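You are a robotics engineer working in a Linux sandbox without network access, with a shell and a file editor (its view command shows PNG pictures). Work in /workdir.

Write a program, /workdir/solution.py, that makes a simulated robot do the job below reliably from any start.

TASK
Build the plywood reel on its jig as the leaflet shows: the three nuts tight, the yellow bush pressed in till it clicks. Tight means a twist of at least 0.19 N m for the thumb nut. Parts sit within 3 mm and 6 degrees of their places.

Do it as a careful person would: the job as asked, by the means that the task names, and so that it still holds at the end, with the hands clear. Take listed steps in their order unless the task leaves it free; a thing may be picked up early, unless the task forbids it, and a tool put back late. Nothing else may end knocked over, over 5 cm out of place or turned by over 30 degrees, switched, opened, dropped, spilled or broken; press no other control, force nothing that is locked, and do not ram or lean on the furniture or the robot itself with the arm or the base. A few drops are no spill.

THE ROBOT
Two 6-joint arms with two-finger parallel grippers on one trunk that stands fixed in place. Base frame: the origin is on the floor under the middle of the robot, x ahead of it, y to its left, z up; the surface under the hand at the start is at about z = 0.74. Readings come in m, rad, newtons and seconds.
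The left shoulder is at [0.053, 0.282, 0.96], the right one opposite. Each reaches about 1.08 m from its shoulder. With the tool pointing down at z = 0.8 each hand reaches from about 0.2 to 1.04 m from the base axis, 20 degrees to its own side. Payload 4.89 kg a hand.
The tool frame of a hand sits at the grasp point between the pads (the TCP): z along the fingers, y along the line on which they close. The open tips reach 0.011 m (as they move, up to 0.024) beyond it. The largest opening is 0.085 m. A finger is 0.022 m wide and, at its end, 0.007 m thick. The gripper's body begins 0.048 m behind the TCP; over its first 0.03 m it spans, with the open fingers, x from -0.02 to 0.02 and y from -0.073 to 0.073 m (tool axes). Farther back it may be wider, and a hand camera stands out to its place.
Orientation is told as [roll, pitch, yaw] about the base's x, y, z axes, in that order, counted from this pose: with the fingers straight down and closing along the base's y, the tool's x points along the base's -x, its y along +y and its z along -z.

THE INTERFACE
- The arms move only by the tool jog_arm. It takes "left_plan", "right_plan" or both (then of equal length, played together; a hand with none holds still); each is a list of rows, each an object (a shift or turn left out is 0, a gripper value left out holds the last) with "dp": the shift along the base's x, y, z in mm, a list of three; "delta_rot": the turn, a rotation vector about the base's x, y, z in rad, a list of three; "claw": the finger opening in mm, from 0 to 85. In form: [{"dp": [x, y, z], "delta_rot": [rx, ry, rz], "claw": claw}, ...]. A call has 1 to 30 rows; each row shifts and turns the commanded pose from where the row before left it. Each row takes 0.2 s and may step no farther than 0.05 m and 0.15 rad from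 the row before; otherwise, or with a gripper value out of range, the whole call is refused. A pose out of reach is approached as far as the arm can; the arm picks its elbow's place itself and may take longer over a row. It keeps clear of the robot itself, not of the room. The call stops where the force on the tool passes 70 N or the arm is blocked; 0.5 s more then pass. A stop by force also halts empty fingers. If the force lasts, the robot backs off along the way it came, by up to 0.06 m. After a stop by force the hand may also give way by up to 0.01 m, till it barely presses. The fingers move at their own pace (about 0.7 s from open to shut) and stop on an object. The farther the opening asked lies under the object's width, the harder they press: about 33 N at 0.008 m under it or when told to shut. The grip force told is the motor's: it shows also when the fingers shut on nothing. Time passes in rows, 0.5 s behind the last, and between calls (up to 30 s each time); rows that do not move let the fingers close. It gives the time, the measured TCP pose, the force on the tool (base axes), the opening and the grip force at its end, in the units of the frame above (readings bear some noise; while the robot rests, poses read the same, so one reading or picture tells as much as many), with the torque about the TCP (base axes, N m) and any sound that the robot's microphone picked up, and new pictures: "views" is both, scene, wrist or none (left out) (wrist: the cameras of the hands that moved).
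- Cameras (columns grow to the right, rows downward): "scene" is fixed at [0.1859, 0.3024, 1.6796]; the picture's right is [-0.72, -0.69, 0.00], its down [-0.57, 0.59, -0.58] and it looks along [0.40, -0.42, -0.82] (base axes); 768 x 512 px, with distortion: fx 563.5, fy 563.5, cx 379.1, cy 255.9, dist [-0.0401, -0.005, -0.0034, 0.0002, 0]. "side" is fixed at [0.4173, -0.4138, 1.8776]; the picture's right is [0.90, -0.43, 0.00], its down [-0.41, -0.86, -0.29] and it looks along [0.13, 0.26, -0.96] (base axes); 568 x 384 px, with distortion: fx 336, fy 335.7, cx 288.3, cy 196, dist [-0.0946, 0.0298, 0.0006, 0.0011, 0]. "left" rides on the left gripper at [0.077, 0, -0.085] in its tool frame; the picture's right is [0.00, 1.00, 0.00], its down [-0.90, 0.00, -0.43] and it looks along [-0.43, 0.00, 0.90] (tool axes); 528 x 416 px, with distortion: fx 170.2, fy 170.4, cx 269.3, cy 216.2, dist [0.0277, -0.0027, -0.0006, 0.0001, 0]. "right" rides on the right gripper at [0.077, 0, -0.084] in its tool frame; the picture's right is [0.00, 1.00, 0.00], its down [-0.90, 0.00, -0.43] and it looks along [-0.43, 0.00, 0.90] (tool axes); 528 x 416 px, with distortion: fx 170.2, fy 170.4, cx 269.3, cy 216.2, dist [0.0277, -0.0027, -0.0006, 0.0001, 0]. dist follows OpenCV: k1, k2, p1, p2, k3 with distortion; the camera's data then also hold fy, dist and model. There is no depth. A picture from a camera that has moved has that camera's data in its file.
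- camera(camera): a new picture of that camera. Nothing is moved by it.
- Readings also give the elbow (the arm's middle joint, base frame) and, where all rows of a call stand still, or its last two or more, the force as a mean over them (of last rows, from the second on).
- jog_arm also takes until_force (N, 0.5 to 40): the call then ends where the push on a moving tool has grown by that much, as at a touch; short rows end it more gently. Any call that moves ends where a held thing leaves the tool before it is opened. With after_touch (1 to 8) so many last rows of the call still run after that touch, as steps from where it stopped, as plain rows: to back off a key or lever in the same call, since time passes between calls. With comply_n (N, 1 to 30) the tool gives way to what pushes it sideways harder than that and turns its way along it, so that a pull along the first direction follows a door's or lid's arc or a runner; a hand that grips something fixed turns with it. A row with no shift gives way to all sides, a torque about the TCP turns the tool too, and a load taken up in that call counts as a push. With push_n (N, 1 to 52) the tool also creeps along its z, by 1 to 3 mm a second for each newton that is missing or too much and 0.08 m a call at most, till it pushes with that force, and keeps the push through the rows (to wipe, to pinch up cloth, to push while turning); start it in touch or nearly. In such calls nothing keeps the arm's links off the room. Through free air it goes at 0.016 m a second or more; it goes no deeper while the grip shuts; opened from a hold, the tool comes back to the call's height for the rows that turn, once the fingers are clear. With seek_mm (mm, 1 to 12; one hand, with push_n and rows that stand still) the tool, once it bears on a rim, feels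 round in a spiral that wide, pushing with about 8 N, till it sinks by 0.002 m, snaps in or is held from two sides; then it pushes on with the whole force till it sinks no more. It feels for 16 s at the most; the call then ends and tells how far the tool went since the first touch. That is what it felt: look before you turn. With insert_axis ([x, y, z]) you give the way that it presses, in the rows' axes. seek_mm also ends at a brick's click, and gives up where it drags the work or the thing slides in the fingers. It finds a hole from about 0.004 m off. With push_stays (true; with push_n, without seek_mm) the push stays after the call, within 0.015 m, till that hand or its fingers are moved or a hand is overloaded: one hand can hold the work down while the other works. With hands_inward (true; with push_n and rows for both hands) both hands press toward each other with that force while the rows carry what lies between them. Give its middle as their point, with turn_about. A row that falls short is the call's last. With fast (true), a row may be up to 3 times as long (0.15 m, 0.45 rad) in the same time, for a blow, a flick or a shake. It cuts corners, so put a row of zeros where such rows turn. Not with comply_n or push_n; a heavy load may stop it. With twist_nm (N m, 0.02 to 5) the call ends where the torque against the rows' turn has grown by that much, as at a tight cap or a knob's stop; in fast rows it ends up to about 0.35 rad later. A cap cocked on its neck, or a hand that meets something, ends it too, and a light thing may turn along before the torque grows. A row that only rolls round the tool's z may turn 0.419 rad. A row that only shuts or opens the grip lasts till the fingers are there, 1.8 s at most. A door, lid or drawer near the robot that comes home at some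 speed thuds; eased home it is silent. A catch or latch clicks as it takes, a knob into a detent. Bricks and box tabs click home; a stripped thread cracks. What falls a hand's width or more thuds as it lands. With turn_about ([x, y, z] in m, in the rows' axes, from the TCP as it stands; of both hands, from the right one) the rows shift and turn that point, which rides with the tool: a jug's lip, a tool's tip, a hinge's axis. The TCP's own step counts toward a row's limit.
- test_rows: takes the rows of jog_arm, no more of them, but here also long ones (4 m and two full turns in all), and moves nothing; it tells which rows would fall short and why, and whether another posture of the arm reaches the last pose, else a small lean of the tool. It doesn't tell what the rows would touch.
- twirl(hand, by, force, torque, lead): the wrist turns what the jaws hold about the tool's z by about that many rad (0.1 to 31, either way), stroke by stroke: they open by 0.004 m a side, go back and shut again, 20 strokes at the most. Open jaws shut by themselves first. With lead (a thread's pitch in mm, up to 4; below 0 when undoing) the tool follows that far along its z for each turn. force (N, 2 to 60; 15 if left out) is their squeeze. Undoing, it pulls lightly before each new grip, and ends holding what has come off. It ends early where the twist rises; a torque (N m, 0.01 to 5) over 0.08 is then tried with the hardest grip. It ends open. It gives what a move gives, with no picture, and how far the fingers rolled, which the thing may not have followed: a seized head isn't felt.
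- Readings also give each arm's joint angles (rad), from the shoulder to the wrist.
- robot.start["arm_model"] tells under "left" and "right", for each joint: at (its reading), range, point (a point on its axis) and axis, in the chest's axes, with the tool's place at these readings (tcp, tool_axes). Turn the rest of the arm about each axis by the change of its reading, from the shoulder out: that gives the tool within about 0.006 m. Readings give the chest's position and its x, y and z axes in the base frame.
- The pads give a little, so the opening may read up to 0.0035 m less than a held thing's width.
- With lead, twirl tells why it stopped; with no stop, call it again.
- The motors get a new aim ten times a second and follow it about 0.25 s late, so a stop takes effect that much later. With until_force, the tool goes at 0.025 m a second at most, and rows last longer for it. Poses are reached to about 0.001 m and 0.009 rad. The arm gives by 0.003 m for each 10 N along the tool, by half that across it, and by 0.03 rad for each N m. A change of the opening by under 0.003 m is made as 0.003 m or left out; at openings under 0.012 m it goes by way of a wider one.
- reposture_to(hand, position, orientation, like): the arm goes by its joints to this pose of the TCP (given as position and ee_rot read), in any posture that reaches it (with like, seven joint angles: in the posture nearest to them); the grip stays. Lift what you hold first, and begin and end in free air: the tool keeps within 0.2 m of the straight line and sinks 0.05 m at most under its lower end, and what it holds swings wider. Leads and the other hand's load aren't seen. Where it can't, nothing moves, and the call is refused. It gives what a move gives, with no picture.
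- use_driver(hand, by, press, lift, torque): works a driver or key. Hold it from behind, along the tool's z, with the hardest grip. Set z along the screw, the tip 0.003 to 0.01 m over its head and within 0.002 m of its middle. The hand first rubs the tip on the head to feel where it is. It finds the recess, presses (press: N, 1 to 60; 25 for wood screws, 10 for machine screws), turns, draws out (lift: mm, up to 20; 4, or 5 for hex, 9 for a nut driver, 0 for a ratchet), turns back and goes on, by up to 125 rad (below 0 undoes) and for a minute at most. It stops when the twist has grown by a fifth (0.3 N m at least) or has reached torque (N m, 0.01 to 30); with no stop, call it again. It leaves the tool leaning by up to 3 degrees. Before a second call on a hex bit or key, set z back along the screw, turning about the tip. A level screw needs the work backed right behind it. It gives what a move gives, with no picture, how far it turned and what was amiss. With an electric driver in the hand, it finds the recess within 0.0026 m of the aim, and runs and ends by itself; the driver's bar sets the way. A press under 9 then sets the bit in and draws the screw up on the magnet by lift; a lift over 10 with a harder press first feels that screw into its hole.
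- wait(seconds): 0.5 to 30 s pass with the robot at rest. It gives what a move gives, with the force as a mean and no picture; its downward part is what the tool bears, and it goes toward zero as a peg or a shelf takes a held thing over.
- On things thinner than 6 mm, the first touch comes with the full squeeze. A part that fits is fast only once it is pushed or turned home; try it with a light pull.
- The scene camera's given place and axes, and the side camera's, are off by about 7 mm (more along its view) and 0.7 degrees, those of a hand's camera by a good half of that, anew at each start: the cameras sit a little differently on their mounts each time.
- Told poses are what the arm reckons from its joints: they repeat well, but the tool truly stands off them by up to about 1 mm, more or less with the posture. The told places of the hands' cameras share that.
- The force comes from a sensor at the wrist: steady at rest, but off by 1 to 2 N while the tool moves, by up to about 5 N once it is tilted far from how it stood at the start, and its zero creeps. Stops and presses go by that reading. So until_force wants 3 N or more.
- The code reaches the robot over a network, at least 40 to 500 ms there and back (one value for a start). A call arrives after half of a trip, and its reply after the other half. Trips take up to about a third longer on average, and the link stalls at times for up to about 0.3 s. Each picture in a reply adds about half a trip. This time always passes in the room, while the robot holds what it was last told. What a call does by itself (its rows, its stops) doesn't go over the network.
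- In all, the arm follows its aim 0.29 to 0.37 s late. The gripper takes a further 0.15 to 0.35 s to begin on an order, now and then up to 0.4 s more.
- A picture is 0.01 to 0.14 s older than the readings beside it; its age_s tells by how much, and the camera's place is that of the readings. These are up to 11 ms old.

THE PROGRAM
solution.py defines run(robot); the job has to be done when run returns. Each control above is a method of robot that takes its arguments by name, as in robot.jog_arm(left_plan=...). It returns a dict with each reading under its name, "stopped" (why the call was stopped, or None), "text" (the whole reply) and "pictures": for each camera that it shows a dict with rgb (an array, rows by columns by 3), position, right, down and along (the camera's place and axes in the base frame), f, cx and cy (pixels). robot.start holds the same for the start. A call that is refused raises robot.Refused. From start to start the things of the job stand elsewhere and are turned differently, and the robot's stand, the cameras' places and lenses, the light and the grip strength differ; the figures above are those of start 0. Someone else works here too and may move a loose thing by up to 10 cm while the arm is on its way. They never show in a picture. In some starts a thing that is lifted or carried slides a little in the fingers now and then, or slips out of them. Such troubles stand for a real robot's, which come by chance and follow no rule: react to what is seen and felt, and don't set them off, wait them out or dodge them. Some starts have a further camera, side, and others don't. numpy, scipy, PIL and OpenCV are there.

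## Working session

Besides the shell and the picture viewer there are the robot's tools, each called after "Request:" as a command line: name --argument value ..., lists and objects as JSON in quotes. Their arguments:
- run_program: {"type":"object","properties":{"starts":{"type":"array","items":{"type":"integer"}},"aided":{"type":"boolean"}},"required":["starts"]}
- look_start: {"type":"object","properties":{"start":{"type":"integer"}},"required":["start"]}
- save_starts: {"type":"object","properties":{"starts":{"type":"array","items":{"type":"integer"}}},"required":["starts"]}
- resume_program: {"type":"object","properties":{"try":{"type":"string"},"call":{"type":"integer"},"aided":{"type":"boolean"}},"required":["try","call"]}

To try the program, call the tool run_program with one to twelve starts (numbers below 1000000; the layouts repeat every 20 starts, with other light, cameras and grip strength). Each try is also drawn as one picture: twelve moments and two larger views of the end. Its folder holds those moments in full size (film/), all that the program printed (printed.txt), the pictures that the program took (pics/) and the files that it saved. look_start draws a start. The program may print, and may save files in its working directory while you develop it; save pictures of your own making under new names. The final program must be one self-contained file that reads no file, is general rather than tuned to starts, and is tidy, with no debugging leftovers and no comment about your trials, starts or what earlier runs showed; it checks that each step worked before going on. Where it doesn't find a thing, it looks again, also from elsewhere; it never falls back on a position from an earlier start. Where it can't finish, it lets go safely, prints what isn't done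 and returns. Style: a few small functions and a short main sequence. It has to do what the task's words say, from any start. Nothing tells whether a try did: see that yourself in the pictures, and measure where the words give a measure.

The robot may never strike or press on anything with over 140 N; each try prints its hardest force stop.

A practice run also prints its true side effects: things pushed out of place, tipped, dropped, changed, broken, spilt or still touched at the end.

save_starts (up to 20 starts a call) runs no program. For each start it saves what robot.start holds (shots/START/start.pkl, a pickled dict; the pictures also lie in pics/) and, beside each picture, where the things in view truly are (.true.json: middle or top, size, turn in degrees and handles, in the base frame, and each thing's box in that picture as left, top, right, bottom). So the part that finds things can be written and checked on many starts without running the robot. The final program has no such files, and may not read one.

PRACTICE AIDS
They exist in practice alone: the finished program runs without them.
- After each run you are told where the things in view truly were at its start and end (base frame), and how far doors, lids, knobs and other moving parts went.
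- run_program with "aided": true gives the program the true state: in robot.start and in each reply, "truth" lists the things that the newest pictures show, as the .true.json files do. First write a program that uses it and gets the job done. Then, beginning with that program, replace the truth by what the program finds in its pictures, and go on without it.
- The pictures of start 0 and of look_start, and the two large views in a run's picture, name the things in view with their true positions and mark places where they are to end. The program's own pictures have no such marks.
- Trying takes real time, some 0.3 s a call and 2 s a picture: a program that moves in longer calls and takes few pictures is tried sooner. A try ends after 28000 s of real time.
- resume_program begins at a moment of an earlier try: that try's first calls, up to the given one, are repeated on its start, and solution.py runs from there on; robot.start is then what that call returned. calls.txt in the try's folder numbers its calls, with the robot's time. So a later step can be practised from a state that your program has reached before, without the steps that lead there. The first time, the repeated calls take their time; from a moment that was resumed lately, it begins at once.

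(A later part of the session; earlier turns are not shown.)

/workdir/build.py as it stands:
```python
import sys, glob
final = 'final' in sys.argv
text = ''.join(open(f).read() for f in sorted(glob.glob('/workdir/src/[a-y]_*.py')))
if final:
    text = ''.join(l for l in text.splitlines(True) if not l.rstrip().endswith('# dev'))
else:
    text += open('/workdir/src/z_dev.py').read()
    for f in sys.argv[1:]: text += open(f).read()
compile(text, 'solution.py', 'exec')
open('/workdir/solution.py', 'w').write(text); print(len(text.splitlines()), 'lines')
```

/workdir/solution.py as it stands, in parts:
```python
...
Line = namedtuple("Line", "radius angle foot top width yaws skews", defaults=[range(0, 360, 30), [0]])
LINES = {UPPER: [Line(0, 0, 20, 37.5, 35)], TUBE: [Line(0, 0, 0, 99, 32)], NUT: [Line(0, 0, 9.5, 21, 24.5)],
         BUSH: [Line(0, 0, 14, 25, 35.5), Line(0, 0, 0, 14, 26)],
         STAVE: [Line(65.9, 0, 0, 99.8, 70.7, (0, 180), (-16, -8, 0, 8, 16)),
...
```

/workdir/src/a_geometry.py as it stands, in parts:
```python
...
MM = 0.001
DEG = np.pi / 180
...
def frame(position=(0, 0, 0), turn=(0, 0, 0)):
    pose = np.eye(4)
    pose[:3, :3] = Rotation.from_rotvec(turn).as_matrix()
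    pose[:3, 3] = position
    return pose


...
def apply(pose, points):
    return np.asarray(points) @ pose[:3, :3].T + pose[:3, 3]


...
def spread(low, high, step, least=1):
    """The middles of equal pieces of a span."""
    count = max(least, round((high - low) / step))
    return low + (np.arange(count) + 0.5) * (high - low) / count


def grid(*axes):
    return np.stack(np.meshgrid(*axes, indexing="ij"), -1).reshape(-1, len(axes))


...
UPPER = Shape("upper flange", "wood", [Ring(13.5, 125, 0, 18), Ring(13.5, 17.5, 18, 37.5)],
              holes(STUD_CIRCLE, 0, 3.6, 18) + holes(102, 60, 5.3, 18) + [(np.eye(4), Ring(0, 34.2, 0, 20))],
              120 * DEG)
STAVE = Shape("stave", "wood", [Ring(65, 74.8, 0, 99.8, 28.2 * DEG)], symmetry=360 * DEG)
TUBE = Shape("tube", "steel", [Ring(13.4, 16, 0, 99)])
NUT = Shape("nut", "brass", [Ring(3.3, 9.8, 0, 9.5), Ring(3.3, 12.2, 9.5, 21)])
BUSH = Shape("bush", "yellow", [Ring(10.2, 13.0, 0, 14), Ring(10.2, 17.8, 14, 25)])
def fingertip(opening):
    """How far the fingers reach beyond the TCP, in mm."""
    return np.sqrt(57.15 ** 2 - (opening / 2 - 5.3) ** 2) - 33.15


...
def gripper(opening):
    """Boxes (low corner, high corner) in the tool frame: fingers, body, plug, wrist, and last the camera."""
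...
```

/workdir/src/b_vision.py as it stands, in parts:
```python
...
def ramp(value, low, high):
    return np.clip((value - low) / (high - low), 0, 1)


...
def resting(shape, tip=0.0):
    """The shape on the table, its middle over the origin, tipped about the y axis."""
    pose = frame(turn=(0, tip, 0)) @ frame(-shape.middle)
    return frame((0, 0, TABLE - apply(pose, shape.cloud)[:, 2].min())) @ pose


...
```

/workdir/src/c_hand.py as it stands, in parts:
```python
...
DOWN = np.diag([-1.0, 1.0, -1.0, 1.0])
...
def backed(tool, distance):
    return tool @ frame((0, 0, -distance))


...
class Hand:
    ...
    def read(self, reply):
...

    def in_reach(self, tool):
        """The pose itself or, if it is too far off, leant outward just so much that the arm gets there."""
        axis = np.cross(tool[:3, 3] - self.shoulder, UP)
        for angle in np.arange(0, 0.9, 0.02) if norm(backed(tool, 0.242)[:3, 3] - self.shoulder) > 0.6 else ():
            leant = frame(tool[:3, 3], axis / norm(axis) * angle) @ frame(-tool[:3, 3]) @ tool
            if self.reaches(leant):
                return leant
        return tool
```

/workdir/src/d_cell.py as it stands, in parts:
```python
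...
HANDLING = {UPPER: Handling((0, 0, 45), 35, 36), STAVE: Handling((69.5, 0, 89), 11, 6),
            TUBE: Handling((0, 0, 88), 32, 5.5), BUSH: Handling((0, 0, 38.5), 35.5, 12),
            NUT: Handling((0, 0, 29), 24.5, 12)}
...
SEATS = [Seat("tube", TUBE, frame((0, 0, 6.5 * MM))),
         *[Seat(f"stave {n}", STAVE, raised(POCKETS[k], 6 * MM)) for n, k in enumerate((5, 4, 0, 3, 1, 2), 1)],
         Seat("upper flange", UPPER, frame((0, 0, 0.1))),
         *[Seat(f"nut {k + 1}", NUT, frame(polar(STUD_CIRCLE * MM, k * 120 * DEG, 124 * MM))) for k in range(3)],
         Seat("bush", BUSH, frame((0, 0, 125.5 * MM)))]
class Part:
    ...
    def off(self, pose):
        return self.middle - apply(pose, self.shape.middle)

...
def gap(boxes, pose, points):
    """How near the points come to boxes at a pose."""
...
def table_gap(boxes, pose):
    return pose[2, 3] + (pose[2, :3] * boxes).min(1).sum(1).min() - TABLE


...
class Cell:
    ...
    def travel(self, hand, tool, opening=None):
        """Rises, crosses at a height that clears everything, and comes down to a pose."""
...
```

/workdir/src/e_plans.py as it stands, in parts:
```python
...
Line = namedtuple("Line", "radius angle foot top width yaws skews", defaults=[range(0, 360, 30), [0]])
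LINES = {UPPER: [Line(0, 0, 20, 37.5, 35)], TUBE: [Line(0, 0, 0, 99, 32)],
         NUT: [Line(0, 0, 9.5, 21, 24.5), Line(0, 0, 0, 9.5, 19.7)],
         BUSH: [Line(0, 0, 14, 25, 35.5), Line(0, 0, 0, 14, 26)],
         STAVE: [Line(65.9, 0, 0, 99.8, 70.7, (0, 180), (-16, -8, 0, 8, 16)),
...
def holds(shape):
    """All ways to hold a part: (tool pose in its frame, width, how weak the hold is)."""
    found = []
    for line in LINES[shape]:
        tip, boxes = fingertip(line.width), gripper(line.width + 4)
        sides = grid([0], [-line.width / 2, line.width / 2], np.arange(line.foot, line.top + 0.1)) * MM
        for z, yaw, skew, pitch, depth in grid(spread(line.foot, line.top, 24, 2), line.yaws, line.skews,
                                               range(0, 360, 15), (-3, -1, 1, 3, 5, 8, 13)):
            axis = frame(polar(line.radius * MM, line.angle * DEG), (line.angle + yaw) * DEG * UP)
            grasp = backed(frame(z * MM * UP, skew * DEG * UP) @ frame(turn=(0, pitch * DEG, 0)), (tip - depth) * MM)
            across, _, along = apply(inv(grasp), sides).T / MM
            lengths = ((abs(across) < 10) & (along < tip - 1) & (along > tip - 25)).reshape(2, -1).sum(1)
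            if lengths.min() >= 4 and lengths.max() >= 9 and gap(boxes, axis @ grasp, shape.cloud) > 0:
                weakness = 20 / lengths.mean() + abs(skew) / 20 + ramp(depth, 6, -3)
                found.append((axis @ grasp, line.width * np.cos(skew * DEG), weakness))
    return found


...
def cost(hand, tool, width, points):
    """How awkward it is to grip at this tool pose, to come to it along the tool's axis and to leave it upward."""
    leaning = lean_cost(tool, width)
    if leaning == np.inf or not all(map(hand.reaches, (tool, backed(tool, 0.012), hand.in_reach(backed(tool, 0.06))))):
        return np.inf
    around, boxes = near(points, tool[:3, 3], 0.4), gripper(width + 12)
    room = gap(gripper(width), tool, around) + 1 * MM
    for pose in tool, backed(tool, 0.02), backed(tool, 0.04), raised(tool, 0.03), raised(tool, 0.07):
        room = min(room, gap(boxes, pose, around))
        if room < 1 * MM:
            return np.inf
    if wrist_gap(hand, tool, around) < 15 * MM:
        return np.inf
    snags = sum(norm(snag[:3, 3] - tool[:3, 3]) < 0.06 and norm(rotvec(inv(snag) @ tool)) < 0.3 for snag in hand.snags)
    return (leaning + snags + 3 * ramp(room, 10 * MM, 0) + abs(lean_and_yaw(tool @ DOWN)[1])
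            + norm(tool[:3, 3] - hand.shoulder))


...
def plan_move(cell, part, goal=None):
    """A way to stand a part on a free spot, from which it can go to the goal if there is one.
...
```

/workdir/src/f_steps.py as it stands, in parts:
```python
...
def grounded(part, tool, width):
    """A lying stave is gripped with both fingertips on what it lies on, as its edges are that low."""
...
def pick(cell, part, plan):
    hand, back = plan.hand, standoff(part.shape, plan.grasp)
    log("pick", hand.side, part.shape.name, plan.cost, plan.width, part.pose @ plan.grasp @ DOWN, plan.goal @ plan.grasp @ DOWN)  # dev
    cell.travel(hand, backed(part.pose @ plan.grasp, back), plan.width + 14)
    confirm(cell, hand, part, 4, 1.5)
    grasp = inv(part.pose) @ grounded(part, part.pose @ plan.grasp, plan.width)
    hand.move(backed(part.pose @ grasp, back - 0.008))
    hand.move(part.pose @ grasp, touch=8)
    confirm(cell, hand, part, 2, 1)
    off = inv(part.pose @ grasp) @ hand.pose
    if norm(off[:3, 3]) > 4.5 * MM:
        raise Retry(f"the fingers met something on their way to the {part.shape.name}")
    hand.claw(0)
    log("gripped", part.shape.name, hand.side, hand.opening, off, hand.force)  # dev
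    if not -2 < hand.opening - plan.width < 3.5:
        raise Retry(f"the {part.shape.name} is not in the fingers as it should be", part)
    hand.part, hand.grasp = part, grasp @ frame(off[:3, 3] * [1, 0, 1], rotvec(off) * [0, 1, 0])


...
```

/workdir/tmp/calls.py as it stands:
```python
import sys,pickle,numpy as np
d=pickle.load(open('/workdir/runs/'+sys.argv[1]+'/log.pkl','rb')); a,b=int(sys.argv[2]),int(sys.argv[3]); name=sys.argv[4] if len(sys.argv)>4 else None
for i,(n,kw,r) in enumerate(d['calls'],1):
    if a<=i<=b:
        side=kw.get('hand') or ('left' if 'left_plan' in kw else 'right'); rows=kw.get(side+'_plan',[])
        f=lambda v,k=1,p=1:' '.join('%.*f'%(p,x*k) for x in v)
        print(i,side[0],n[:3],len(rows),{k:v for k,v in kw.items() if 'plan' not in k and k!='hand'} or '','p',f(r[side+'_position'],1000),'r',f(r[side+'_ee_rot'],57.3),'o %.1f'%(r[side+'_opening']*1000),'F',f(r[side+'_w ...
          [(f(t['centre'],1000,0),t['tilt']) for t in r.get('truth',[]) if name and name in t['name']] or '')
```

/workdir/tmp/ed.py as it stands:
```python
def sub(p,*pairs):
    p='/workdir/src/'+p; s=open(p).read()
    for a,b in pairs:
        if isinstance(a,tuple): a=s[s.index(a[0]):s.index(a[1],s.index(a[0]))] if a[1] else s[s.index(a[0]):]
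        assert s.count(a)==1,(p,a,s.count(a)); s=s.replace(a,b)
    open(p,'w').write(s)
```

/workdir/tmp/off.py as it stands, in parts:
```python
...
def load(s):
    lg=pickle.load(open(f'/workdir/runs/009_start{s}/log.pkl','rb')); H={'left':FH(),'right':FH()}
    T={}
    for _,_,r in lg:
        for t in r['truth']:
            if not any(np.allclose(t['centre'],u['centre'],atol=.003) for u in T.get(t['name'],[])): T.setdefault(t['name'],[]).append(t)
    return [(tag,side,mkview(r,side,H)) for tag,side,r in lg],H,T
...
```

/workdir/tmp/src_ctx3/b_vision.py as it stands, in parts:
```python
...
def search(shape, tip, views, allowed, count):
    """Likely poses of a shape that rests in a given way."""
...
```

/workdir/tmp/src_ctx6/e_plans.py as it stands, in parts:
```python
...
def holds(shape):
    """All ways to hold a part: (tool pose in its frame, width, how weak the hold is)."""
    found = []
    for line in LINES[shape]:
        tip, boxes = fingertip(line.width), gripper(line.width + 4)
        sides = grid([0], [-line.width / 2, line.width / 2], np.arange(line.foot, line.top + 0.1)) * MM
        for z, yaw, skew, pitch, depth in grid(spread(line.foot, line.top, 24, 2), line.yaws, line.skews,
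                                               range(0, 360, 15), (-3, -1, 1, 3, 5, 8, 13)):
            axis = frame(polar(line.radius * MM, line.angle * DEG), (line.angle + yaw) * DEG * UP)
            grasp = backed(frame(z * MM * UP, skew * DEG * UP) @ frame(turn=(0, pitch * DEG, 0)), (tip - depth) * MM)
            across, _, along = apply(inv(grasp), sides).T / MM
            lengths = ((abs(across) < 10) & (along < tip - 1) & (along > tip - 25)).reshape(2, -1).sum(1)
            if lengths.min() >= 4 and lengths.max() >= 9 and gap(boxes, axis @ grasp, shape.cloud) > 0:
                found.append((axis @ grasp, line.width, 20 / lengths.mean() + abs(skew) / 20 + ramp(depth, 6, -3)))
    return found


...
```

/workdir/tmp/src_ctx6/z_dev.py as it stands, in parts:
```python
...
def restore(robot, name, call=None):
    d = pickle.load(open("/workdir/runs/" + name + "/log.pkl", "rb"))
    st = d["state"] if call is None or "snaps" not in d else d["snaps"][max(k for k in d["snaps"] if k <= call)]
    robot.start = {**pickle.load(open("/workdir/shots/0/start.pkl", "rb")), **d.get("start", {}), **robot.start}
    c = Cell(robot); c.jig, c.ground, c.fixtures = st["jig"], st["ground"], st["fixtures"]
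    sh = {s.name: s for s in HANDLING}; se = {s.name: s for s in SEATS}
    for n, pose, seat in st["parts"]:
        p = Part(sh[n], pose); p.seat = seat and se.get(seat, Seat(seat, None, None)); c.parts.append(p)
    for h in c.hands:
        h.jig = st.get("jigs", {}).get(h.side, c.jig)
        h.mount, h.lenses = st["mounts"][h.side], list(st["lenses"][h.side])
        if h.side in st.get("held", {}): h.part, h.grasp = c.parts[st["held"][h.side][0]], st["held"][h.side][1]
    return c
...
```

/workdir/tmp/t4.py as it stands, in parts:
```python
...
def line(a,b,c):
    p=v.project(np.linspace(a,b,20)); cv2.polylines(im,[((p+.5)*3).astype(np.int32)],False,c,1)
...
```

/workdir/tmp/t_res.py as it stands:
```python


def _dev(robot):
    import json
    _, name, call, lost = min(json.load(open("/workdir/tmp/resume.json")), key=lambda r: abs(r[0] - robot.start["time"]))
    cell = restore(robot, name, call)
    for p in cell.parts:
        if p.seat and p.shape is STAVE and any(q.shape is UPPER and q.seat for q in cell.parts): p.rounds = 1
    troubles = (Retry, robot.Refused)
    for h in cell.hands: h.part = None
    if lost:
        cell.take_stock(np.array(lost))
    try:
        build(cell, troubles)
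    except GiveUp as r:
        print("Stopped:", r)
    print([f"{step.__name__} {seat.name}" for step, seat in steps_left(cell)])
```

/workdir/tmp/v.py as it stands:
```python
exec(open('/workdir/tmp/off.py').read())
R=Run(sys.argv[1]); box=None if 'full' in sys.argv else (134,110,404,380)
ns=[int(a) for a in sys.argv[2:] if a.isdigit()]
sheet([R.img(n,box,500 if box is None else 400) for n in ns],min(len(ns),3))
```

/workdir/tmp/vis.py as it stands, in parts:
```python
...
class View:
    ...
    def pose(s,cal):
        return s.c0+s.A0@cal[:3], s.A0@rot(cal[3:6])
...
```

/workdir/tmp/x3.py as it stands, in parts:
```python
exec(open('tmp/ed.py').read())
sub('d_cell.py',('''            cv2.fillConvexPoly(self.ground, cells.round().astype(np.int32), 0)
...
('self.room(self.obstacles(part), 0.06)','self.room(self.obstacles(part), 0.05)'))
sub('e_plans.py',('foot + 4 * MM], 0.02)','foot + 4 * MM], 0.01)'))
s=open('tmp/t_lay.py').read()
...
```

```bash
cd /workdir; cat > tmp/pl.py <<'EOF'
# offline planner helper: cell=state(run,call)
exec(open('/workdir/tmp/off.py').read())
import os; os.makedirs('/tmp/pl',exist_ok=True); os.chdir('/tmp/pl')
def run(robot): pass
exec(open('/workdir/src/z_dev.py').read())
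def log(*a): print('   log:',' '.join(map(_fmt,a)))
class Fake:
    Refused=RuntimeError
    def __init__(s): s.start={}
def state(name,call): return restore(Fake(),name,call)
EOF
cat > tmp/x.py <<'EOF'
exec(open('/workdir/tmp/pl.py').read())
c=state('023_start142',333)
p=[p for p in c.parts if p.shape is NUT and not p.seat][0]
t=time.time(); print(len(holds(NUT)))
pl=plan_move(c,p,c.jig@SEATS[10].place); print(time.time()-t)
if pl: log(pl.hand.side,pl.cost,pl.width,p.pose@pl.grasp@DOWN,pl.goal@pl.grasp@DOWN,pl.goal)
for call in 253,459:
  c=state('023_start140',call)
  rack=(abs(c.fixtures[:,2]-.76)<1e-6); c.fixtures[rack,2]=.758
  for p in c.parts:
    if p.shape is STAVE and p.pose[2,2]<.5:
        pl=plan_move(c,p,c.jig@SEATS[5].place)
        if pl: log(pl.hand.side,pl.cost,pl.width,p.pose@pl.grasp@DOWN,grounded(p,p.pose@pl.grasp,pl.width)@DOWN,pl.goal@pl.grasp@DOWN,pl.goal)
EOF
python3 tmp/x.py
```

```text
2240
   log: plan_move nut [0.598 -0.206 0.750] 24 0
17.120237588882446
   log: right 7.85 19.70 <610.9 -206.2 771.7|1.1 43.5 -2.9> <573.6 -265.0 765.5|-0.0 -45.0 0.0> <584.5 -265.0 752.2|127.3 0.0 127.3>
   log: plan_move stave [0.664 0.114 0.766] 52 45
   log: left 11.29 70.01 <654.1 71.8 777.2|21.5 -24.2 74.3> <654.1 71.8 775.2|20.1 -25.4 74.8> <605.8 363.5 833.6|4.2 59.9 -7.3> <661.0 365.0 839.8|0.0 180.0 0.0>
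   log: plan_move stave [0.565 0.229 0.757] 183 49
   log: left 7.95 70.01 <546.9 250.5 766.5|26.2 36.5 -46.8> <546.9 250.5 758.0|19.7 39.9 -49.7> <630.0 366.4 762.7|-3.1 -44.9 -7.6> <706.0 365.0 740.0|0.0 0.0 180.0>
   log: plan_move stave [0.565 0.229 0.757] 183 49
   log: left 7.95 70.01 <546.9 250.5 766.5|26.2 36.5 -46.8> <546.9 250.5 758.0|19.7 39.9 -49.7> <630.0 366.4 762.7|-3.1 -44.9 -7.6> <706.0 365.0 740.0|0.0 0.0 180.0>
   log: plan_move stave [0.657 0.109 0.766] 102 48
   log: left 10.23 70.01 <655.3 107.0 776.8|-23.7 40.1 56.1> <655.3 107.0 774.7|-23.1 40.5 56.4> <629.7 366.4 787.7|-3.1 -44.9 -7.6> <574.0 365.0 740.0|0.0 0.0 0.0>
```

```bash
cd /workdir; cat > tmp/x.py <<'EOF'
exec(open('tmp/ed.py').read())
sub('e_plans.py',
 ("""                weakness = 20 / lengths.mean() + abs(skew) / 20 + ramp(depth, 6, -3)
                found.append((axis @ grasp, line.width * np.cos(skew * DEG), weakness))
""","""                found.append((axis @ grasp, line.width, 20 / lengths.mean() + abs(skew) / 20 + ramp(depth, 6, -3)))
"""))
sub('f_steps.py',
 ("""    if not -2 < hand.opening - plan.width < 3.5:
""","""    askew = abs(grasp[1, 1]) if plan.width > 60 else 1  # a stave gripped aslant across its edges is narrower
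    if not askew * plan.width - 2 < hand.opening < plan.width + 3.5:
"""))
sub('z_dev.py',("""c.jig, c.ground, c.fixtures = st["jig"], st["ground"], st["fixtures"]
""","""c.jig, c.ground, c.fixtures = st["jig"], st["ground"], st["fixtures"]
    c.fixtures[abs(c.fixtures[:, 2] - .76) < 1e-6, 2] = .758
"""))
EOF
python3 tmp/x.py; python3 - <<'EOF'
import pickle,json
out=[]
for run,call in (('023_start140',253),('023_start142',333),('023_start143',354)):
    d=pickle.load(open('/workdir/runs/%s/log.pkl'%run,'rb')); out.append([d['calls'][call-1][2]['time'],run,call,None])
print(out); json.dump(out,open('/workdir/tmp/resume.json','w'))
EOF
python3 build.py tmp/t_res.py; head -3 runs/023_start140/calls.txt; grep -n "^253\b\|^ *253 " runs/023_start140/calls.txt | cut -c1-200
```

```text
[[742.6, '023_start140', 253, None], [690.7, '023_start142', 333, None], [770.9, '023_start143', 354, None]]
1531 lines
1 1.3 s jog_arm
2 3.9 s jog_arm
3 6.2 s jog_arm
253:253 742.6 s jog_arm
```

Request:
resume_program --try "runs/023_start140" --call 253

```text
start 140: the program ran to its end; ended at 1968 s after 322 calls; force stops 0; side effects: none; picture: runs/024_start140/film.png
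truly, at the start (base frame, m): barrel stave middle [0.623, 0.195, 0.796], turned 0.0 degrees; barrel stave middle [0.623, 0.095, 0.796], turned 0.0 degrees; barrel stave middle [0.685, 0.195, 0.796], turned 0.0 degrees; barrel stave middle [0.685, 0.095, 0.796], turned 0.0 degrees; barrel stave middle [0.747, 0.195, 0.796], turned 0.0 degrees; barrel stave middle [0.747, 0.095, 0.796], turned 0.0 degrees; arbor tube middle [0.518, 0.24, 0.79], turned 137.0 degrees; upper reel flange middle [0.763, -0.527, 0.759], turned -179.0 degrees; thumb nut middle [0.562, -0.368, 0.75], turned 157.0 degrees; thumb nut middle [0.633, -0.359, 0.75], turned -23.0 degrees; thumb nut middle [0.502, -0.405, 0.75], turned -139.0 degrees; arbor bush middle [0.525, 0.066, 0.752], turned -97.0 degrees; lower reel flange middle [0.675, -0.15, 0.818], turned -90.0 degrees
truly, at the end (base frame, m): barrel stave middle [0.618, -0.116, 0.806], turned 150.0 degrees; barrel stave middle [0.732, -0.117, 0.806], turned 29.0 degrees; barrel stave middle [0.617, -0.183, 0.806], turned -150.0 degrees; barrel stave middle [0.731, -0.183, 0.806], turned -30.0 degrees; barrel stave middle [0.674, -0.084, 0.806], turned 91.0 degrees; barrel stave middle [0.674, -0.216, 0.806], turned -91.0 degrees; arbor tube middle [0.674, -0.15, 0.806], turned 137.0 degrees; upper reel flange middle [0.674, -0.15, 0.869], turned 150.0 degrees; thumb nut middle [0.647, -0.102, 0.878], turned 137.0 degrees; thumb nut middle [0.729, -0.15, 0.878], turned -29.0 degrees; thumb nut middle [0.647, -0.198, 0.878], turned -160.0 degrees; arbor bush middle [0.674, -0.15, 0.886], turned -100.0 degrees; lower reel flange middle [0.674, -0.15, 0.818], turned -90.0 degrees; leaflet middle [1.021, -0.23, 0.873], turned -88.0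 degrees
[]
retries 0 real 2147 s
```

Request:
resume_program --try "runs/023_start142" --call 333

```text
start 142: the program ran to its end; ended at 1110 s after 148 calls; force stops 0; side effects: dm nut2 is still touched; picture: runs/025_start142/film.png
truly, at the start (base frame, m): barrel stave middle [0.623, 0.395, 0.796], turned 0.0 degrees; barrel stave middle [0.623, 0.295, 0.796], turned 0.0 degrees; barrel stave middle [0.685, 0.395, 0.796], turned 0.0 degrees; barrel stave middle [0.685, 0.295, 0.796], turned 0.0 degrees; barrel stave middle [0.747, 0.395, 0.796], turned 0.0 degrees; barrel stave middle [0.747, 0.295, 0.796], turned 0.0 degrees; arbor tube middle [0.501, 0.133, 0.79], turned 174.0 degrees; upper reel flange middle [0.729, -0.297, 0.759], turned 176.0 degrees; thumb nut middle [0.509, -0.086, 0.75], turned -109.0 degrees; thumb nut middle [0.549, -0.307, 0.75], turned 0.0 degrees; thumb nut middle [0.625, -0.125, 0.75], turned 44.0 degrees; arbor bush middle [0.803, 0.413, 0.752], turned 12.0 degrees; lower reel flange middle [0.675, 0.05, 0.818], turned -90.0 degrees
truly, at the end (base frame, m): barrel stave middle [0.618, 0.082, 0.806], turned 150.0 degrees; barrel stave middle [0.732, 0.082, 0.806], turned 30.0 degrees; barrel stave middle [0.675, 0.115, 0.806], turned 90.0 degrees; barrel stave middle [0.674, -0.017, 0.806], turned -90.0 degrees; barrel stave middle [0.618, 0.017, 0.806], turned -150.0 degrees; barrel stave middle [0.732, 0.016, 0.806], turned -30.0 degrees; arbor tube middle [0.675, 0.049, 0.806], turned 174.0 degrees; upper reel flange middle [0.675, 0.048, 0.869], turned 150.0 degrees; thumb nut middle [0.73, 0.049, 0.884], turned -108.0 degrees; thumb nut middle [0.648, 0.097, 0.884], turned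 16.0 degrees; thumb nut middle [0.598, -0.203, 0.751], turned -92.0 degrees; arbor bush middle [0.803, 0.413, 0.752], turned 12.0 degrees; lower reel flange middle [0.675, 0.049, 0.818], turned -90.0 degrees
RETRY 7 the nut is not in the fingers as it should be
RETRY 54 the nut is not in the fingers as it should be
RETRY 101 the nut is not in the fingers as it should be
RETRY 148 the nut is not in the fingers as it should be
Stopped: the nut is not in the fingers as it should be
['mount nut 3', 'tighten nut 1', 'tighten nut 2', 'tighten nut 3', 'tighten nut 1', 'tighten nut 2', 'tighten nut 3', 'mount bush', 'press bush']
retries 4 real 414 s
```

```bash
cd /workdir; grep -v "still there" runs/025_start142/log.txt | cut -c1-200 | head -24; ls runs/025_start142/pics | head -8; python3 tmp/v.py 025_start142 3 6 50 53 97 100
```

```text
#0 t0 STEP mount nut 3
#0 t0 plan_move nut [0.598 -0.206 0.750] 24 0
#0 t0 pick right nut 7.85 19.70 <610.9 -206.2 771.7|1.1 43.5 -2.9> <573.6 -265.0 765.5|-0.0 -45.0 0.0>
#3 t711 confirm nut <-0.0 -0.0 -0.5|-1.2 -4.4 -0.2> 0.70
#6 t714 confirm nut <0.4 -0.3 -0.5|-1.2 1.2 -0.0> 0.69
#7 t716 gripped nut right 24.10 <-0.7 -1.0 0.1|-0.9 1.3 -0.7> 5.33
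#7 t716 RETRY the nut is not in the fingers as it should be
#35 t763 best fit nut [0.598 -0.205 0.750] 177.53 0.68 0.84
#47 t806 best fit nut [0.598 -0.205 0.750] 178.79 0.69 0.86
#47 t806 STEP mount nut 3
#47 t806 plan_move nut [0.598 -0.205 0.750] 26 0
#47 t806 pick right nut 7.96 19.70 <583.8 -206.2 771.2|1.2 -46.2 2.9> <616.4 -400.0 765.5|0.0 45.0 -0.0>
#50 t839 confirm nut <0.7 -0.3 -0.5|-0.2 -0.7 0.2> 0.67
#53 t842 confirm nut <0.5 0.5 0.1|-0.7 -1.0 0.1> 0.44
#54 t844 gripped nut right 24.10 <0.4 0.2 -0.5|-0.5 -0.9 0.6> 4.13
#54 t844 RETRY the nut is not in the fingers as it should be
#82 t893 best fit nut [0.598 -0.204 0.750] 177.03 0.67 0.84
#94 t932 best fit nut [0.598 -0.204 0.750] 178.30 0.69 0.86
#94 t932 STEP mount nut 3
#94 t932 plan_move nut [0.598 -0.204 0.750] 27 0
#94 t932 pick right nut 9.00 19.70 <610.1 -201.6 771.7|-4.6 43.1 11.6> <573.6 -265.0 765.5|-0.0 -45.0 0.0>
#97 t969 confirm nut <-0.2 -0.1 -0.8|-1.3 -4.2 -0.1> 0.67
#100 t972 confirm nut <0.5 -0.3 -0.5|-1.8 0.7 -0.1> 0.71
#101 t974 gripped nut right 24.50 <-0.1 -0.4 1.2|-1.2 0.8 -1.4> 5.77
375_right.json
375_right.png
379_right.json
379_right.png
382_right.json
382_right.png
390_left.json
390_left.png
```

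View /workdir/tmp/m.png

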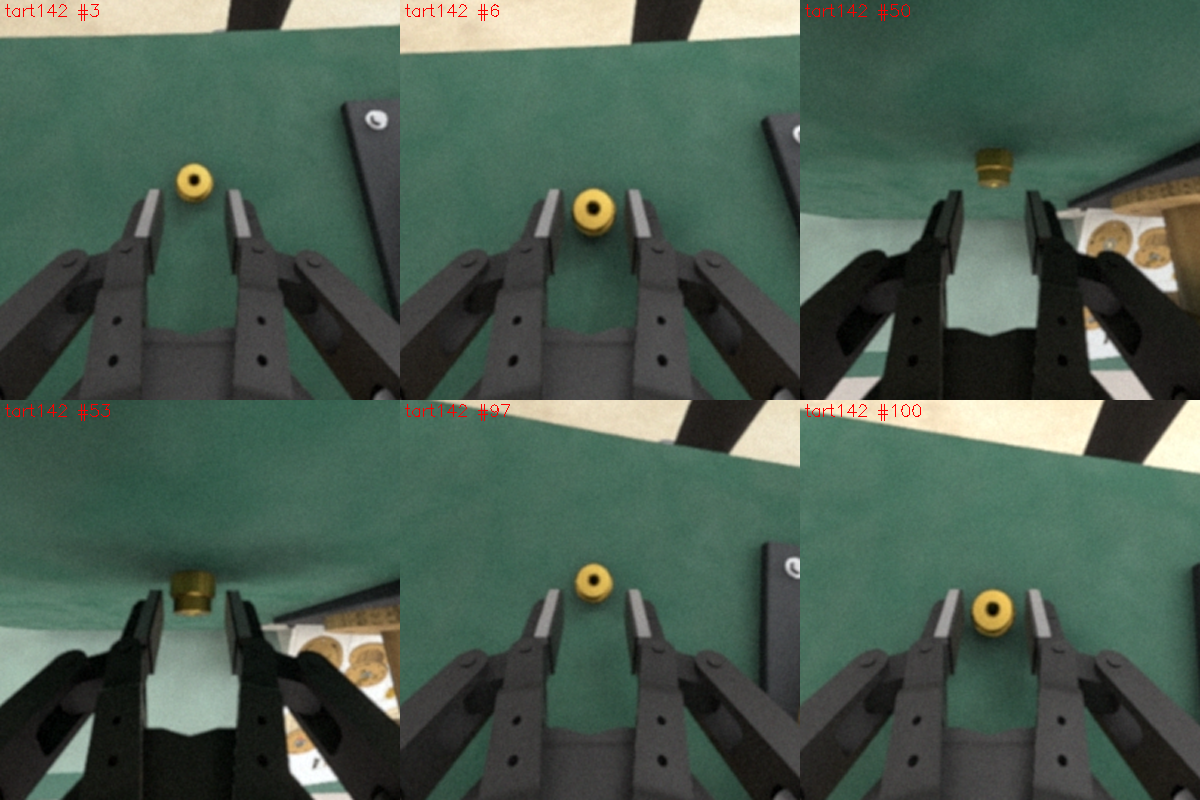

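```bash
cd /workdir; cat > tmp/x.py <<'EOF'
exec(open('tmp/ed.py').read())
sub('e_plans.py',
 ("""LINES = {UPPER: [Line(0, 0, 20, 37.5, 35)], TUBE: [Line(0, 0, 0, 99, 32)],
         NUT: [Line(0, 0, 9.5, 21, 24.5), Line(0, 0, 0, 9.5, 19.7)],
""","""LINES = {UPPER: [Line(0, 0, 20, 37.5, 35)], TUBE: [Line(0, 0, 0, 99, 32)], NUT: [Line(0, 0, 9.5, 21, 24.5)],
"""),
 ("        tip, boxes = fingertip(line.width), gripper(line.width + 4)\n",
  "        tip, boxes, enough = fingertip(line.width), gripper(line.width + 4), min(9, 0.6 * (line.top - line.foot))\n"),
 ("grid(spread(line.foot, line.top, 24, 2), line.yaws","grid(spread(0, shape.height / MM, 24, 4), line.yaws"),
 ("lengths.max() >= 9 and gap(boxes, axis @ grasp, shape.cloud) > 0:","lengths.max() >= enough and gap(boxes, axis @ grasp, shape.cloud) > 1.5 * MM:"))
EOF
cat > tmp/y.py <<'EOF'
exec(open('/workdir/tmp/pl.py').read())
for s in HANDLING:
    t=time.time(); print(s.name,len(holds(s)),'%.1f'%(time.time()-t))
c=state('023_start142',333)
p=[p for p in c.parts if p.shape is NUT and not p.seat][0]
b=[p for p in c.parts if p.shape is BUSH][0]
for q,seat in (p,SEATS[10]),(b,SEATS[11]):
  for tip in np.pi,np.pi/2:
    q.pose=frame((.6,-.25 if q is p else .45,0))@resting(q.shape,tip)
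    t=time.time(); pl=plan_move(c,q,c.jig@seat.place); print('%.1f s'%(time.time()-t))
    if pl: log(pl.hand.side,pl.cost,pl.width,q.pose@pl.grasp@DOWN,pl.goal@pl.grasp@DOWN,pl.goal, table_gap(gripper(pl.width),q.pose@pl.grasp)*1000,table_gap(gripper(pl.width),pl.goal@pl.grasp)*1000)
EOF
python3 tmp/y.py 2>&1 | head -5; python3 tmp/x.py; python3 tmp/y.py
```

```text
upper flange 473 3.6
stave 3670 3.5
tube 4764 2.5
bush 2416 1.3
nut 2240 1.2
upper flange 341 3.5
stave 3122 2.6
tube 4468 3.3
bush 3696 3.4
nut 4356 1.7
   log: plan_move nut [0.600 -0.250 0.750] 240 0
18.6 s
   log: right 8.15 24.50 <616.1 -250.0 762.4|-0.0 60.0 0.0> <583.1 -400.0 768.3|-0.0 -30.0 0.0> <584.5 -400.0 752.2|127.3 0.0 127.3> 1.10 2.37
   log: plan_move nut [0.600 -0.250 0.752] 142 48
22.7 s
   log: right 6.86 24.50 <620.4 -250.0 765.5|-0.0 60.0 -0.0> <581.7 -400.0 770.9|-0.0 -30.0 -0.0> <595.0 -400.0 740.0|0.0 0.0 180.0> 4.17 4.97
   log: plan_move bush [0.600 0.450 0.752] 0 0
1.4 s
   log: plan_move bush [0.600 0.450 0.758] 20 20
7.9 s
   log: left 10.75 35.50 <615.0 459.1 773.5|-28.4 43.9 -11.8> <621.9 545.0 767.5|0.0 -45.0 0.0> <640.0 545.0 740.0|-0.0 -0.0 -150.0> 0.28 3.72
```

```bash
cd /workdir; cat > tmp/y.py <<'EOF'
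exec(open('/workdir/tmp/pl.py').read())
print(Counter((w,round(abs(g[1,1]),2) if w>60 else 0) for g,w,_ in holds(STAVE)))
c=state('023_start142',333)
b=[p for p in c.parts if p.shape is BUSH][0]
for tip in np.pi,np.pi/2:
    b.pose=frame((.6,-.3,0))@resting(b.shape,tip); q=b
    t=time.time(); pl=plan_move(c,q,c.jig@SEATS[11].place); print('%.1f s'%(time.time()-t))
    if pl: log(pl.hand.side,pl.cost,pl.width,q.pose@pl.grasp@DOWN,pl.goal@pl.grasp@DOWN,pl.goal, table_gap(gripper(pl.width),q.pose@pl.grasp)*1000,table_gap(gripper(pl.width),pl.goal@pl.grasp)*1000)
EOF
python3 tmp/y.py; python3 build.py tmp/t_res.py
```

```text
Counter({(70.7, np.float64(0.99)): 1092, (11, 0): 950, (70.7, np.float64(1.0)): 756, (70.7, np.float64(0.96)): 324})
   log: plan_move bush [0.600 -0.300 0.752] 209 0
26.8 s
   log: right 6.96 35.50 <612.7 -300.0 762.9|-0.0 60.0 0.0> <584.6 -400.0 770.5|-0.0 -30.0 0.0> <582.5 -400.0 757.8|127.3 0.0 127.3> 2.10 5.37
   log: plan_move bush [0.600 -0.300 0.758] 199 46
22.7 s
   log: right 5.41 35.50 <618.4 -300.0 766.6|-0.0 60.0 -0.0> <586.2 -400.0 770.9|-0.0 -30.0 -0.0> <595.0 -400.0 740.0|0.0 0.0 180.0> 5.77 5.79
1530 lines
```

Request:
resume_program --try "runs/023_start142" --call 333

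```text
start 142: the program ran to its end; ended at 1168 s after 179 calls; force stops 0; side effects: none; picture: runs/026_start142/film.png
truly, at the start (base frame, m): barrel stave middle [0.623, 0.395, 0.796], turned 0.0 degrees; barrel stave middle [0.623, 0.295, 0.796], turned 0.0 degrees; barrel stave middle [0.685, 0.395, 0.796], turned 0.0 degrees; barrel stave middle [0.685, 0.295, 0.796], turned 0.0 degrees; barrel stave middle [0.747, 0.395, 0.796], turned 0.0 degrees; barrel stave middle [0.747, 0.295, 0.796], turned 0.0 degrees; arbor tube middle [0.501, 0.133, 0.79], turned 174.0 degrees; upper reel flange middle [0.729, -0.297, 0.759], turned 176.0 degrees; thumb nut middle [0.509, -0.086, 0.75], turned -109.0 degrees; thumb nut middle [0.549, -0.307, 0.75], turned 0.0 degrees; thumb nut middle [0.625, -0.125, 0.75], turned 44.0 degrees; arbor bush middle [0.803, 0.413, 0.752], turned 12.0 degrees; lower reel flange middle [0.675, 0.05, 0.818], turned -90.0 degrees
truly, at the end (base frame, m): barrel stave middle [0.618, 0.082, 0.806], turned 150.0 degrees; barrel stave middle [0.674, -0.017, 0.806], turned -90.0 degrees; barrel stave middle [0.618, 0.017, 0.806], turned -150.0 degrees; barrel stave middle [0.732, 0.016, 0.806], turned -30.0 degrees; arbor tube middle [0.675, 0.049, 0.806], turned 174.0 degrees; upper reel flange middle [0.675, 0.048, 0.869], turned 150.0 degrees; thumb nut middle [0.73, 0.049, 0.884], turned -108.0 degrees; thumb nut middle [0.648, 0.097, 0.884], turned 16.0 degrees; thumb nut middle [0.541, -0.365, 0.753], turned 113.0 degrees; arbor bush middle [0.803, 0.413, 0.752], turned 12.0 degrees
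RETRY 9 the nut slipped out of the fingers
RETRY 89 the left arm did not get where it was sent
RETRY 119 the left arm did not get where it was sent
RETRY 149 the left arm did not get where it was sent
RETRY 179 the left arm did not get where it was sent
Stopped: the left arm did not get where it was sent
['mount nut 3', 'tighten nut 1', 'tighten nut 2', 'tighten nut 3', 'tighten nut 1', 'tighten nut 2', 'tighten nut 3', 'mount bush', 'press bush']
retries 5 real 457 s
```

```bash
cd /workdir; grep -v "still there" runs/026_start142/log.txt | cut -c1-330 | head -34; python3 tmp/calls.py 026_start142 1 12 | cut -c1-170;  python3 tmp/calls.py 026_start142 84 92 | cut -c1-170; python3 - <<'EOF'
import pickle,numpy as np
d=pickle.load(open('/workdir/runs/026_start142/log.pkl','rb'))
for i in (86,87,88,89): print(np.round(d['calls'][i-1][2]['left_joint angles'],2))
EOF
```

```text
#0 t0 STEP mount nut 3
#0 t0 plan_move nut [0.598 -0.206 0.750] 128 0
#0 t0 pick right nut 8.25 24.50 <613.9 -206.4 762.3|1.5 58.5 -2.8> <583.1 -400.0 768.3|-0.0 -30.0 0.0>
#3 t725 confirm nut <0.2 -0.2 -1.4|0.2 -1.9 0.0> 0.80
#6 t729 confirm nut <0.1 -0.1 -0.4|-3.2 -1.0 0.2> 0.71
#7 t730 gripped nut right 24.80 <0.9 0.2 0.1|-1.7 -1.0 -2.8> 6.65
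#9 t735 RETRY the nut slipped out of the fingers
#37 t780 best fit nut [0.541 -0.365 0.750] 91.70 0.39 0.61
#48 t819 best fit nut [0.541 -0.364 0.752] 93.34 0.44 0.63
#74 t878 best fit nut [0.541 -0.366 0.752] 174.01 0.32 0.47
#85 t914 best fit nut [0.541 -0.364 0.752] 91.44 0.45 0.64
#85 t914 STEP mount nut 3
#85 t914 plan_move nut [0.541 -0.364 0.752] 158 24
#85 t914 pick left nut 8.99 24.50 <521.1 -371.8 764.8|8.8 -45.9 20.4> <606.4 -213.4 771.5|-11.8 43.9 28.4>
#88 t951 short <-15.2 45.7 4.1|-7.4 3.5 8.6> 3.18 (left hand out of reach, approached as far as the arm can: row 26 (row 26: the arm would meet the other arm; short by 0.013 m and 0.017 rad))
#89 t952 short <-15.4 45.7 4.1|-7.2 3.5 8.6> 3.22 (left hand out of reach, approached as far as the arm can: row 1 (row 1: the arm would meet the other arm; short by 0.024 m and 0.07 rad))
#89 t952 RETRY the left arm did not get where it was sent
#90 t953 short <-0.0 0.1 40.0|-0.0 -0.0 -0.0> 2.98 (left hand out of reach, approached as far as the arm can: row 1 (row 1: the arm would meet the other arm; short by 0.02 m and 0.0 rad))
#91 t954 short <-0.0 0.1 40.0|-0.0 -0.0 -0.0> 3.05 (left hand out of reach, approached as far as the arm can: row 1 (row 1: the arm would meet the other arm; short by 0.02 m and 0.0 rad))
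#115 t997 STEP mount nut 3
#115 t997 plan_move nut [0.541 -0.364 0.752] 158 24
#115 t997 pick left nut 8.99 24.50 <521.1 -371.8 764.8|8.8 -45.9 20.4> <606.4 -213.4 771.5|-11.8 43.9 28.4>
#118 t1024 short <-16.4 45.2 5.5|-7.1 3.8 8.5> 2.71 (left hand out of reach, approached as far as the arm can: row 26 (row 26: the arm would meet the other arm; short by 0.013 m and 0.017 rad))
#119 t1024 short <-16.5 45.5 5.6|-7.0 3.8 8.4> 2.63 (left hand out of reach, approached as far as the arm can: row 1 (row 1: the arm would meet the other arm; short by 0.024 m and 0.07 rad))
#119 t1024 RETRY the left arm did not get where it was sent
#120 t1025 short <-0.0 0.0 40.0|-0.0 -0.0 -0.0> 2.82 (left hand out of reach, approached as far as the arm can: row 1 (row 1: the arm would meet the other arm; short by 0.02 m and 0.0 rad))
#121 t1026 short <-0.0 0.0 40.0|-0.0 -0.0 -0.0> 2.66 (left hand out of reach, approached as far as the arm can: row 1 (row 1: the arm would meet the other arm; short by 0.02 m and 0.0 rad))
#145 t1068 STEP mount nut 3
#145 t1068 plan_move nut [0.541 -0.364 0.752] 158 24
#145 t1068 pick left nut 8.99 24.50 <521.1 -371.8 764.8|8.8 -45.9 20.4> <606.4 -213.4 771.5|-11.8 43.9 28.4>
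#148 t1094 short <-15.2 47.8 4.0|-7.2 3.5 8.3> 2.88 (left hand out of reach, approached as far as the arm can: row 26 (row 26: the arm would meet the other arm; short by 0.016 m and 0.017 rad))
#149 t1095 short <-15.1 47.8 3.7|-7.2 3.5 8.3> 2.82 (left hand out of reach, approached as far as the arm can: row 1 (row 1: the arm would meet the other arm; short by 0.025 m and 0.07 rad))
#149 t1095 RETRY the left arm did not get where it was sent
#150 t1096 short <-0.0 0.0 40.0|-0.0 -0.0 0.0> 2.74 (left hand out of reach, approached as far as the arm can: row 1 (row 1: the arm would meet the other arm; short by 0.02 m and 0.0 rad))
1 r jog 29  p 641.3 -206.9 820.5 r 0.3 58.7 -2.6 o 38.5 F 1.6 -6.0 -1.6   
2 r jog 2  p 642.5 -208.8 780.1 r 0.0 58.2 -2.8 o 38.5 F 1.9 -6.0 -1.8   
3 r jog 1 {'views': 'wrist'} p 642.4 -208.8 780.3 r 0.0 58.0 -2.8 o 38.5 F 1.7 -5.7 -1.7   
4 r jog 1  p 637.3 -207.4 775.6 r 0.7 60.5 -2.7 o 38.5 F 2.1 -6.0 -2.0   
5 r jog 1 {'until_force': 8} p 614.1 -205.7 763.9 r 0.7 60.5 -2.7 o 38.5 F 2.1 -5.8 -2.0   
6 r jog 1 {'views': 'wrist'} p 614.2 -205.8 764.0 r 0.7 60.5 -2.7 o 38.5 F 2.1 -5.8 -2.1   
7 r jog 2  p 614.2 -205.7 764.0 r 0.7 60.5 -2.2 o 24.8 F 2.1 -6.1 -1.6   
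8 r jog 2  p 613.9 -205.9 814.4 r 0.2 60.7 -2.6 o 24.8 F 1.7 -6.0 -2.8   
9 r jog 13  p 582.9 -399.2 815.0 r 0.6 -30.8 -0.3 o 0.0 F 1.7 2.9 0.0  stopped in row 13 (right hand): the held thin 
10 r jog 2  p 582.9 -399.3 814.9 r 0.6 -30.9 -0.3 o 13.0 F 1.6 3.0 0.0   
11 r jog 2  p 561.6 -399.6 849.0 r 0.6 -30.9 -0.3 o 13.0 F 1.7 2.9 -0.6   
12 r jog 7  p 562.2 -399.7 1059.5 r 0.6 -30.8 -0.3 o 13.0 F 1.3 2.5 -0.7   
84 r jog 9  p 568.5 -396.2 821.0 r -0.2 -0.1 132.6 o 85.3 F 0.3 -0.4 0.2   
85 r jog 1 {'views': 'wrist'} p 568.3 -396.3 820.8 r -0.2 -0.1 132.5 o 85.3 F 0.3 -0.5 0.2   
86 r jog 7  p 567.7 -396.6 1060.7 r -0.3 -0.1 132.5 o 85.3 F 0.4 -0.1 -0.7   
87 r jog 18  p 420.0 -550.4 1060.3 r 0.2 0.3 0.1 o 85.3 F 0.9 0.0 -0.3   
88 l jog 28  p 494.9 -332.2 1060.2 r 1.5 -44.3 19.8 o 38.5 F 2.0 -0.9 2.3   
89 l jog 2  p 495.0 -332.2 1060.4 r 1.3 -44.3 19.8 o 38.5 F 2.1 -0.8 2.3   
90 l jog 2  p 495.0 -332.1 1060.4 r 1.3 -44.3 19.8 o 38.5 F 2.0 -0.7 2.1   
91 l jog 2  p 495.0 -332.1 1060.4 r 1.3 -44.3 19.8 o 38.5 F 2.1 -0.7 2.1   
92 l jog 23  p 577.2 459.7 1061.0 r -0.3 0.1 8.4 o 85.0 F 1.1 -0.5 0.4   
[-0.7  -0.31  0.    2.04  1.73  1.57 -0.7 ]
[-0.7  -0.31  0.    2.04  1.73  1.57 -0.7 ]
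[1.09 1.02 0.   0.46 1.57 2.34 1.4 ]
[1.09 1.01 0.   0.46 1.57 2.34 1.4 ]
```

```bash
cd /workdir; cat > tmp/x.py <<'EOF'
exec(open('tmp/ed.py').read())
sub('e_plans.py',
 ("""    if leaning == np.inf or not all(map(hand.reaches, (tool, backed(tool, 0.012), hand.in_reach(backed(tool, 0.06))))):
        return np.inf
""","""    if leaning == np.inf or hand.crosses(tool):
        return np.inf
    if not all(map(hand.reaches, (tool, backed(tool, 0.012), hand.in_reach(backed(tool, 0.06))))):
        return np.inf
"""))
sub('c_hand.py',
 ("""    def in_reach(self, tool):
""",'''    def crosses(self, tool):
        """Whether the hand or its wrist would come near the other arm, which waits at its home."""
        return any(self.sign * y + x / 2 < -0.05 for x, y, _ in (tool[:3, 3], backed(tool, 0.242)[:3, 3]))

    def in_reach(self, tool):
'''))
sub('f_steps.py',
 ("""    cell.travel(hand, backed(part.pose @ plan.grasp, back), plan.width + 14)
""","""    hand.snags.append(part.pose @ plan.grasp)  # till the grip has worked
    cell.travel(hand, backed(part.pose @ plan.grasp, back), plan.width + 14)
"""),
 ("""    hand.part, hand.grasp = part, grasp @ frame(off""","""    hand.snags.pop()
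    hand.part, hand.grasp = part, grasp @ frame(off"""))
EOF
python3 tmp/x.py; cat > tmp/y.py <<'EOF'
# do the picks that were made so far respect the side limit?
import glob,re,numpy as np
from scipy.spatial.transform import Rotation as R
n=0
for f in sorted(glob.glob('/workdir/runs/0[12][0-9]_start*/log.txt')):
    for l in open(f):
        m=re.search(r' pick (\w+) .*?<([^|]*)\|([^>]*)> <([^|]*)\|([^>]*)>',l)
        if m:
            n+=1; s=1 if m[1]=='left' else -1
            for a,b in (m[2],m[3]),(m[4],m[5]):
                p=np.array(a.split(),float)/1000; z=R.from_rotvec(np.radians(np.array(b.split(),float))).apply([0,0,1]); w=p+.242*z
                v=min(s*p[1]+p[0]/2,s*w[1]+w[0]/2)
                if v<0.0: print(f[14:27],round(v,3),l[:150].strip())
print(n)
EOF
python3 tmp/y.py; python3 build.py tmp/t_res.py
```

```text
017_start106/ -0.001 #322 t670 pick left nut 3.73 24.50 <503.8 -84.1 769.6|0.0 -20.3 0.1> <591.0 -265.0 772.0|0.0 -15.0 0.0>
017_start109/ -0.053 #427 t1504 pick left bush 7.85 35.50 <860.7 186.0 770.4|-4.0 -34.6 -12.7> <596.9 -351.7 776.4|-7.9 13.6 59.6>
021_start124/ -0.042 #293 t867 pick right stave 8.97 70.70 <610.3 243.9 835.4|0.3 -60.3 0.6> <937.0 -359.2 761.4|-29.7 19.3 110.8>
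021_start126/ -0.021 #662 t1858 pick right bush 10.93 35.50 <555.3 213.1 772.2|-0.0 -45.0 -0.0> <1072.1 -319.1 768.1|59.2 14.1 -142.9>
021_start127/ -0.147 #50 t109 pick left nut 10.49 24.50 <584.8 -439.3 767.7|-11.7 -44.0 -28.5> <986.3 286.4 768.2|-54.4 19.6 131.4>
022_start131/ -0.047 #419 t1334 pick left nut 8.92 24.50 <441.0 -183.2 768.1|-0.2 -45.0 -0.4> <868.1 337.6 768.2|-31.3 37.3 75.5>
023_start140/ -0.158 #506 t1482 pick right stave 8.14 70.70 <549.0 245.8 767.2|-13.9 -46.6 -52.0> <605.0 -443.6 812.6|-3.1 44.9 7.6>
026_start142/ -0.258 #85 t914 pick left nut 8.99 24.50 <521.1 -371.8 764.8|8.8 -45.9 20.4> <606.4 -213.4 771.5|-11.8 43.9 28.4>
026_start142/ -0.258 #115 t997 pick left nut 8.99 24.50 <521.1 -371.8 764.8|8.8 -45.9 20.4> <606.4 -213.4 771.5|-11.8 43.9 28.4>
026_start142/ -0.258 #145 t1068 pick left nut 8.99 24.50 <521.1 -371.8 764.8|8.8 -45.9 20.4> <606.4 -213.4 771.5|-11.8 43.9 28.4>
026_start142/ -0.258 #175 t1140 pick left nut 8.99 24.50 <521.1 -371.8 764.8|8.8 -45.9 20.4> <606.4 -213.4 771.5|-11.8 43.9 28.4>
634
1538 lines
```

Request:
resume_program --try "runs/023_start142" --call 333

```text
start 142: the program ran to its end; ended at 1527 s after 142 calls; force stops 0; side effects: none; picture: runs/027_start142/film.png
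truly, at the start (base frame, m): barrel stave middle [0.623, 0.395, 0.796], turned 0.0 degrees; barrel stave middle [0.623, 0.295, 0.796], turned 0.0 degrees; barrel stave middle [0.685, 0.395, 0.796], turned 0.0 degrees; barrel stave middle [0.685, 0.295, 0.796], turned 0.0 degrees; barrel stave middle [0.747, 0.395, 0.796], turned 0.0 degrees; barrel stave middle [0.747, 0.295, 0.796], turned 0.0 degrees; arbor tube middle [0.501, 0.133, 0.79], turned 174.0 degrees; upper reel flange middle [0.729, -0.297, 0.759], turned 176.0 degrees; thumb nut middle [0.509, -0.086, 0.75], turned -109.0 degrees; thumb nut middle [0.549, -0.307, 0.75], turned 0.0 degrees; thumb nut middle [0.625, -0.125, 0.75], turned 44.0 degrees; arbor bush middle [0.803, 0.413, 0.752], turned 12.0 degrees; lower reel flange middle [0.675, 0.05, 0.818], turned -90.0 degrees
truly, at the end (base frame, m): barrel stave middle [0.619, 0.082, 0.806], turned 150.0 degrees; barrel stave middle [0.675, -0.017, 0.806], turned -90.0 degrees; barrel stave middle [0.618, 0.016, 0.806], turned -150.0 degrees; barrel stave middle [0.732, 0.016, 0.806], turned -30.0 degrees; arbor tube middle [0.675, 0.049, 0.806], turned 174.0 degrees; upper reel flange middle [0.675, 0.048, 0.869], turned 150.0 degrees; thumb nut middle [0.73, 0.049, 0.878], turned -115.0 degrees; thumb nut middle [0.648, 0.097, 0.878], turned 6.0 degrees; thumb nut middle [0.648, 0.001, 0.878], turned -82.0 degrees; arbor bush middle [0.675, 0.048, 0.887], turned 11.0 degrees; lower reel flange middle [0.675, 0.049, 0.818], turned -90.0 degrees; leaflet middle [0.983, 0.139, 0.873], turned -102.0 degrees
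[]
retries 0 real 1663 s
```

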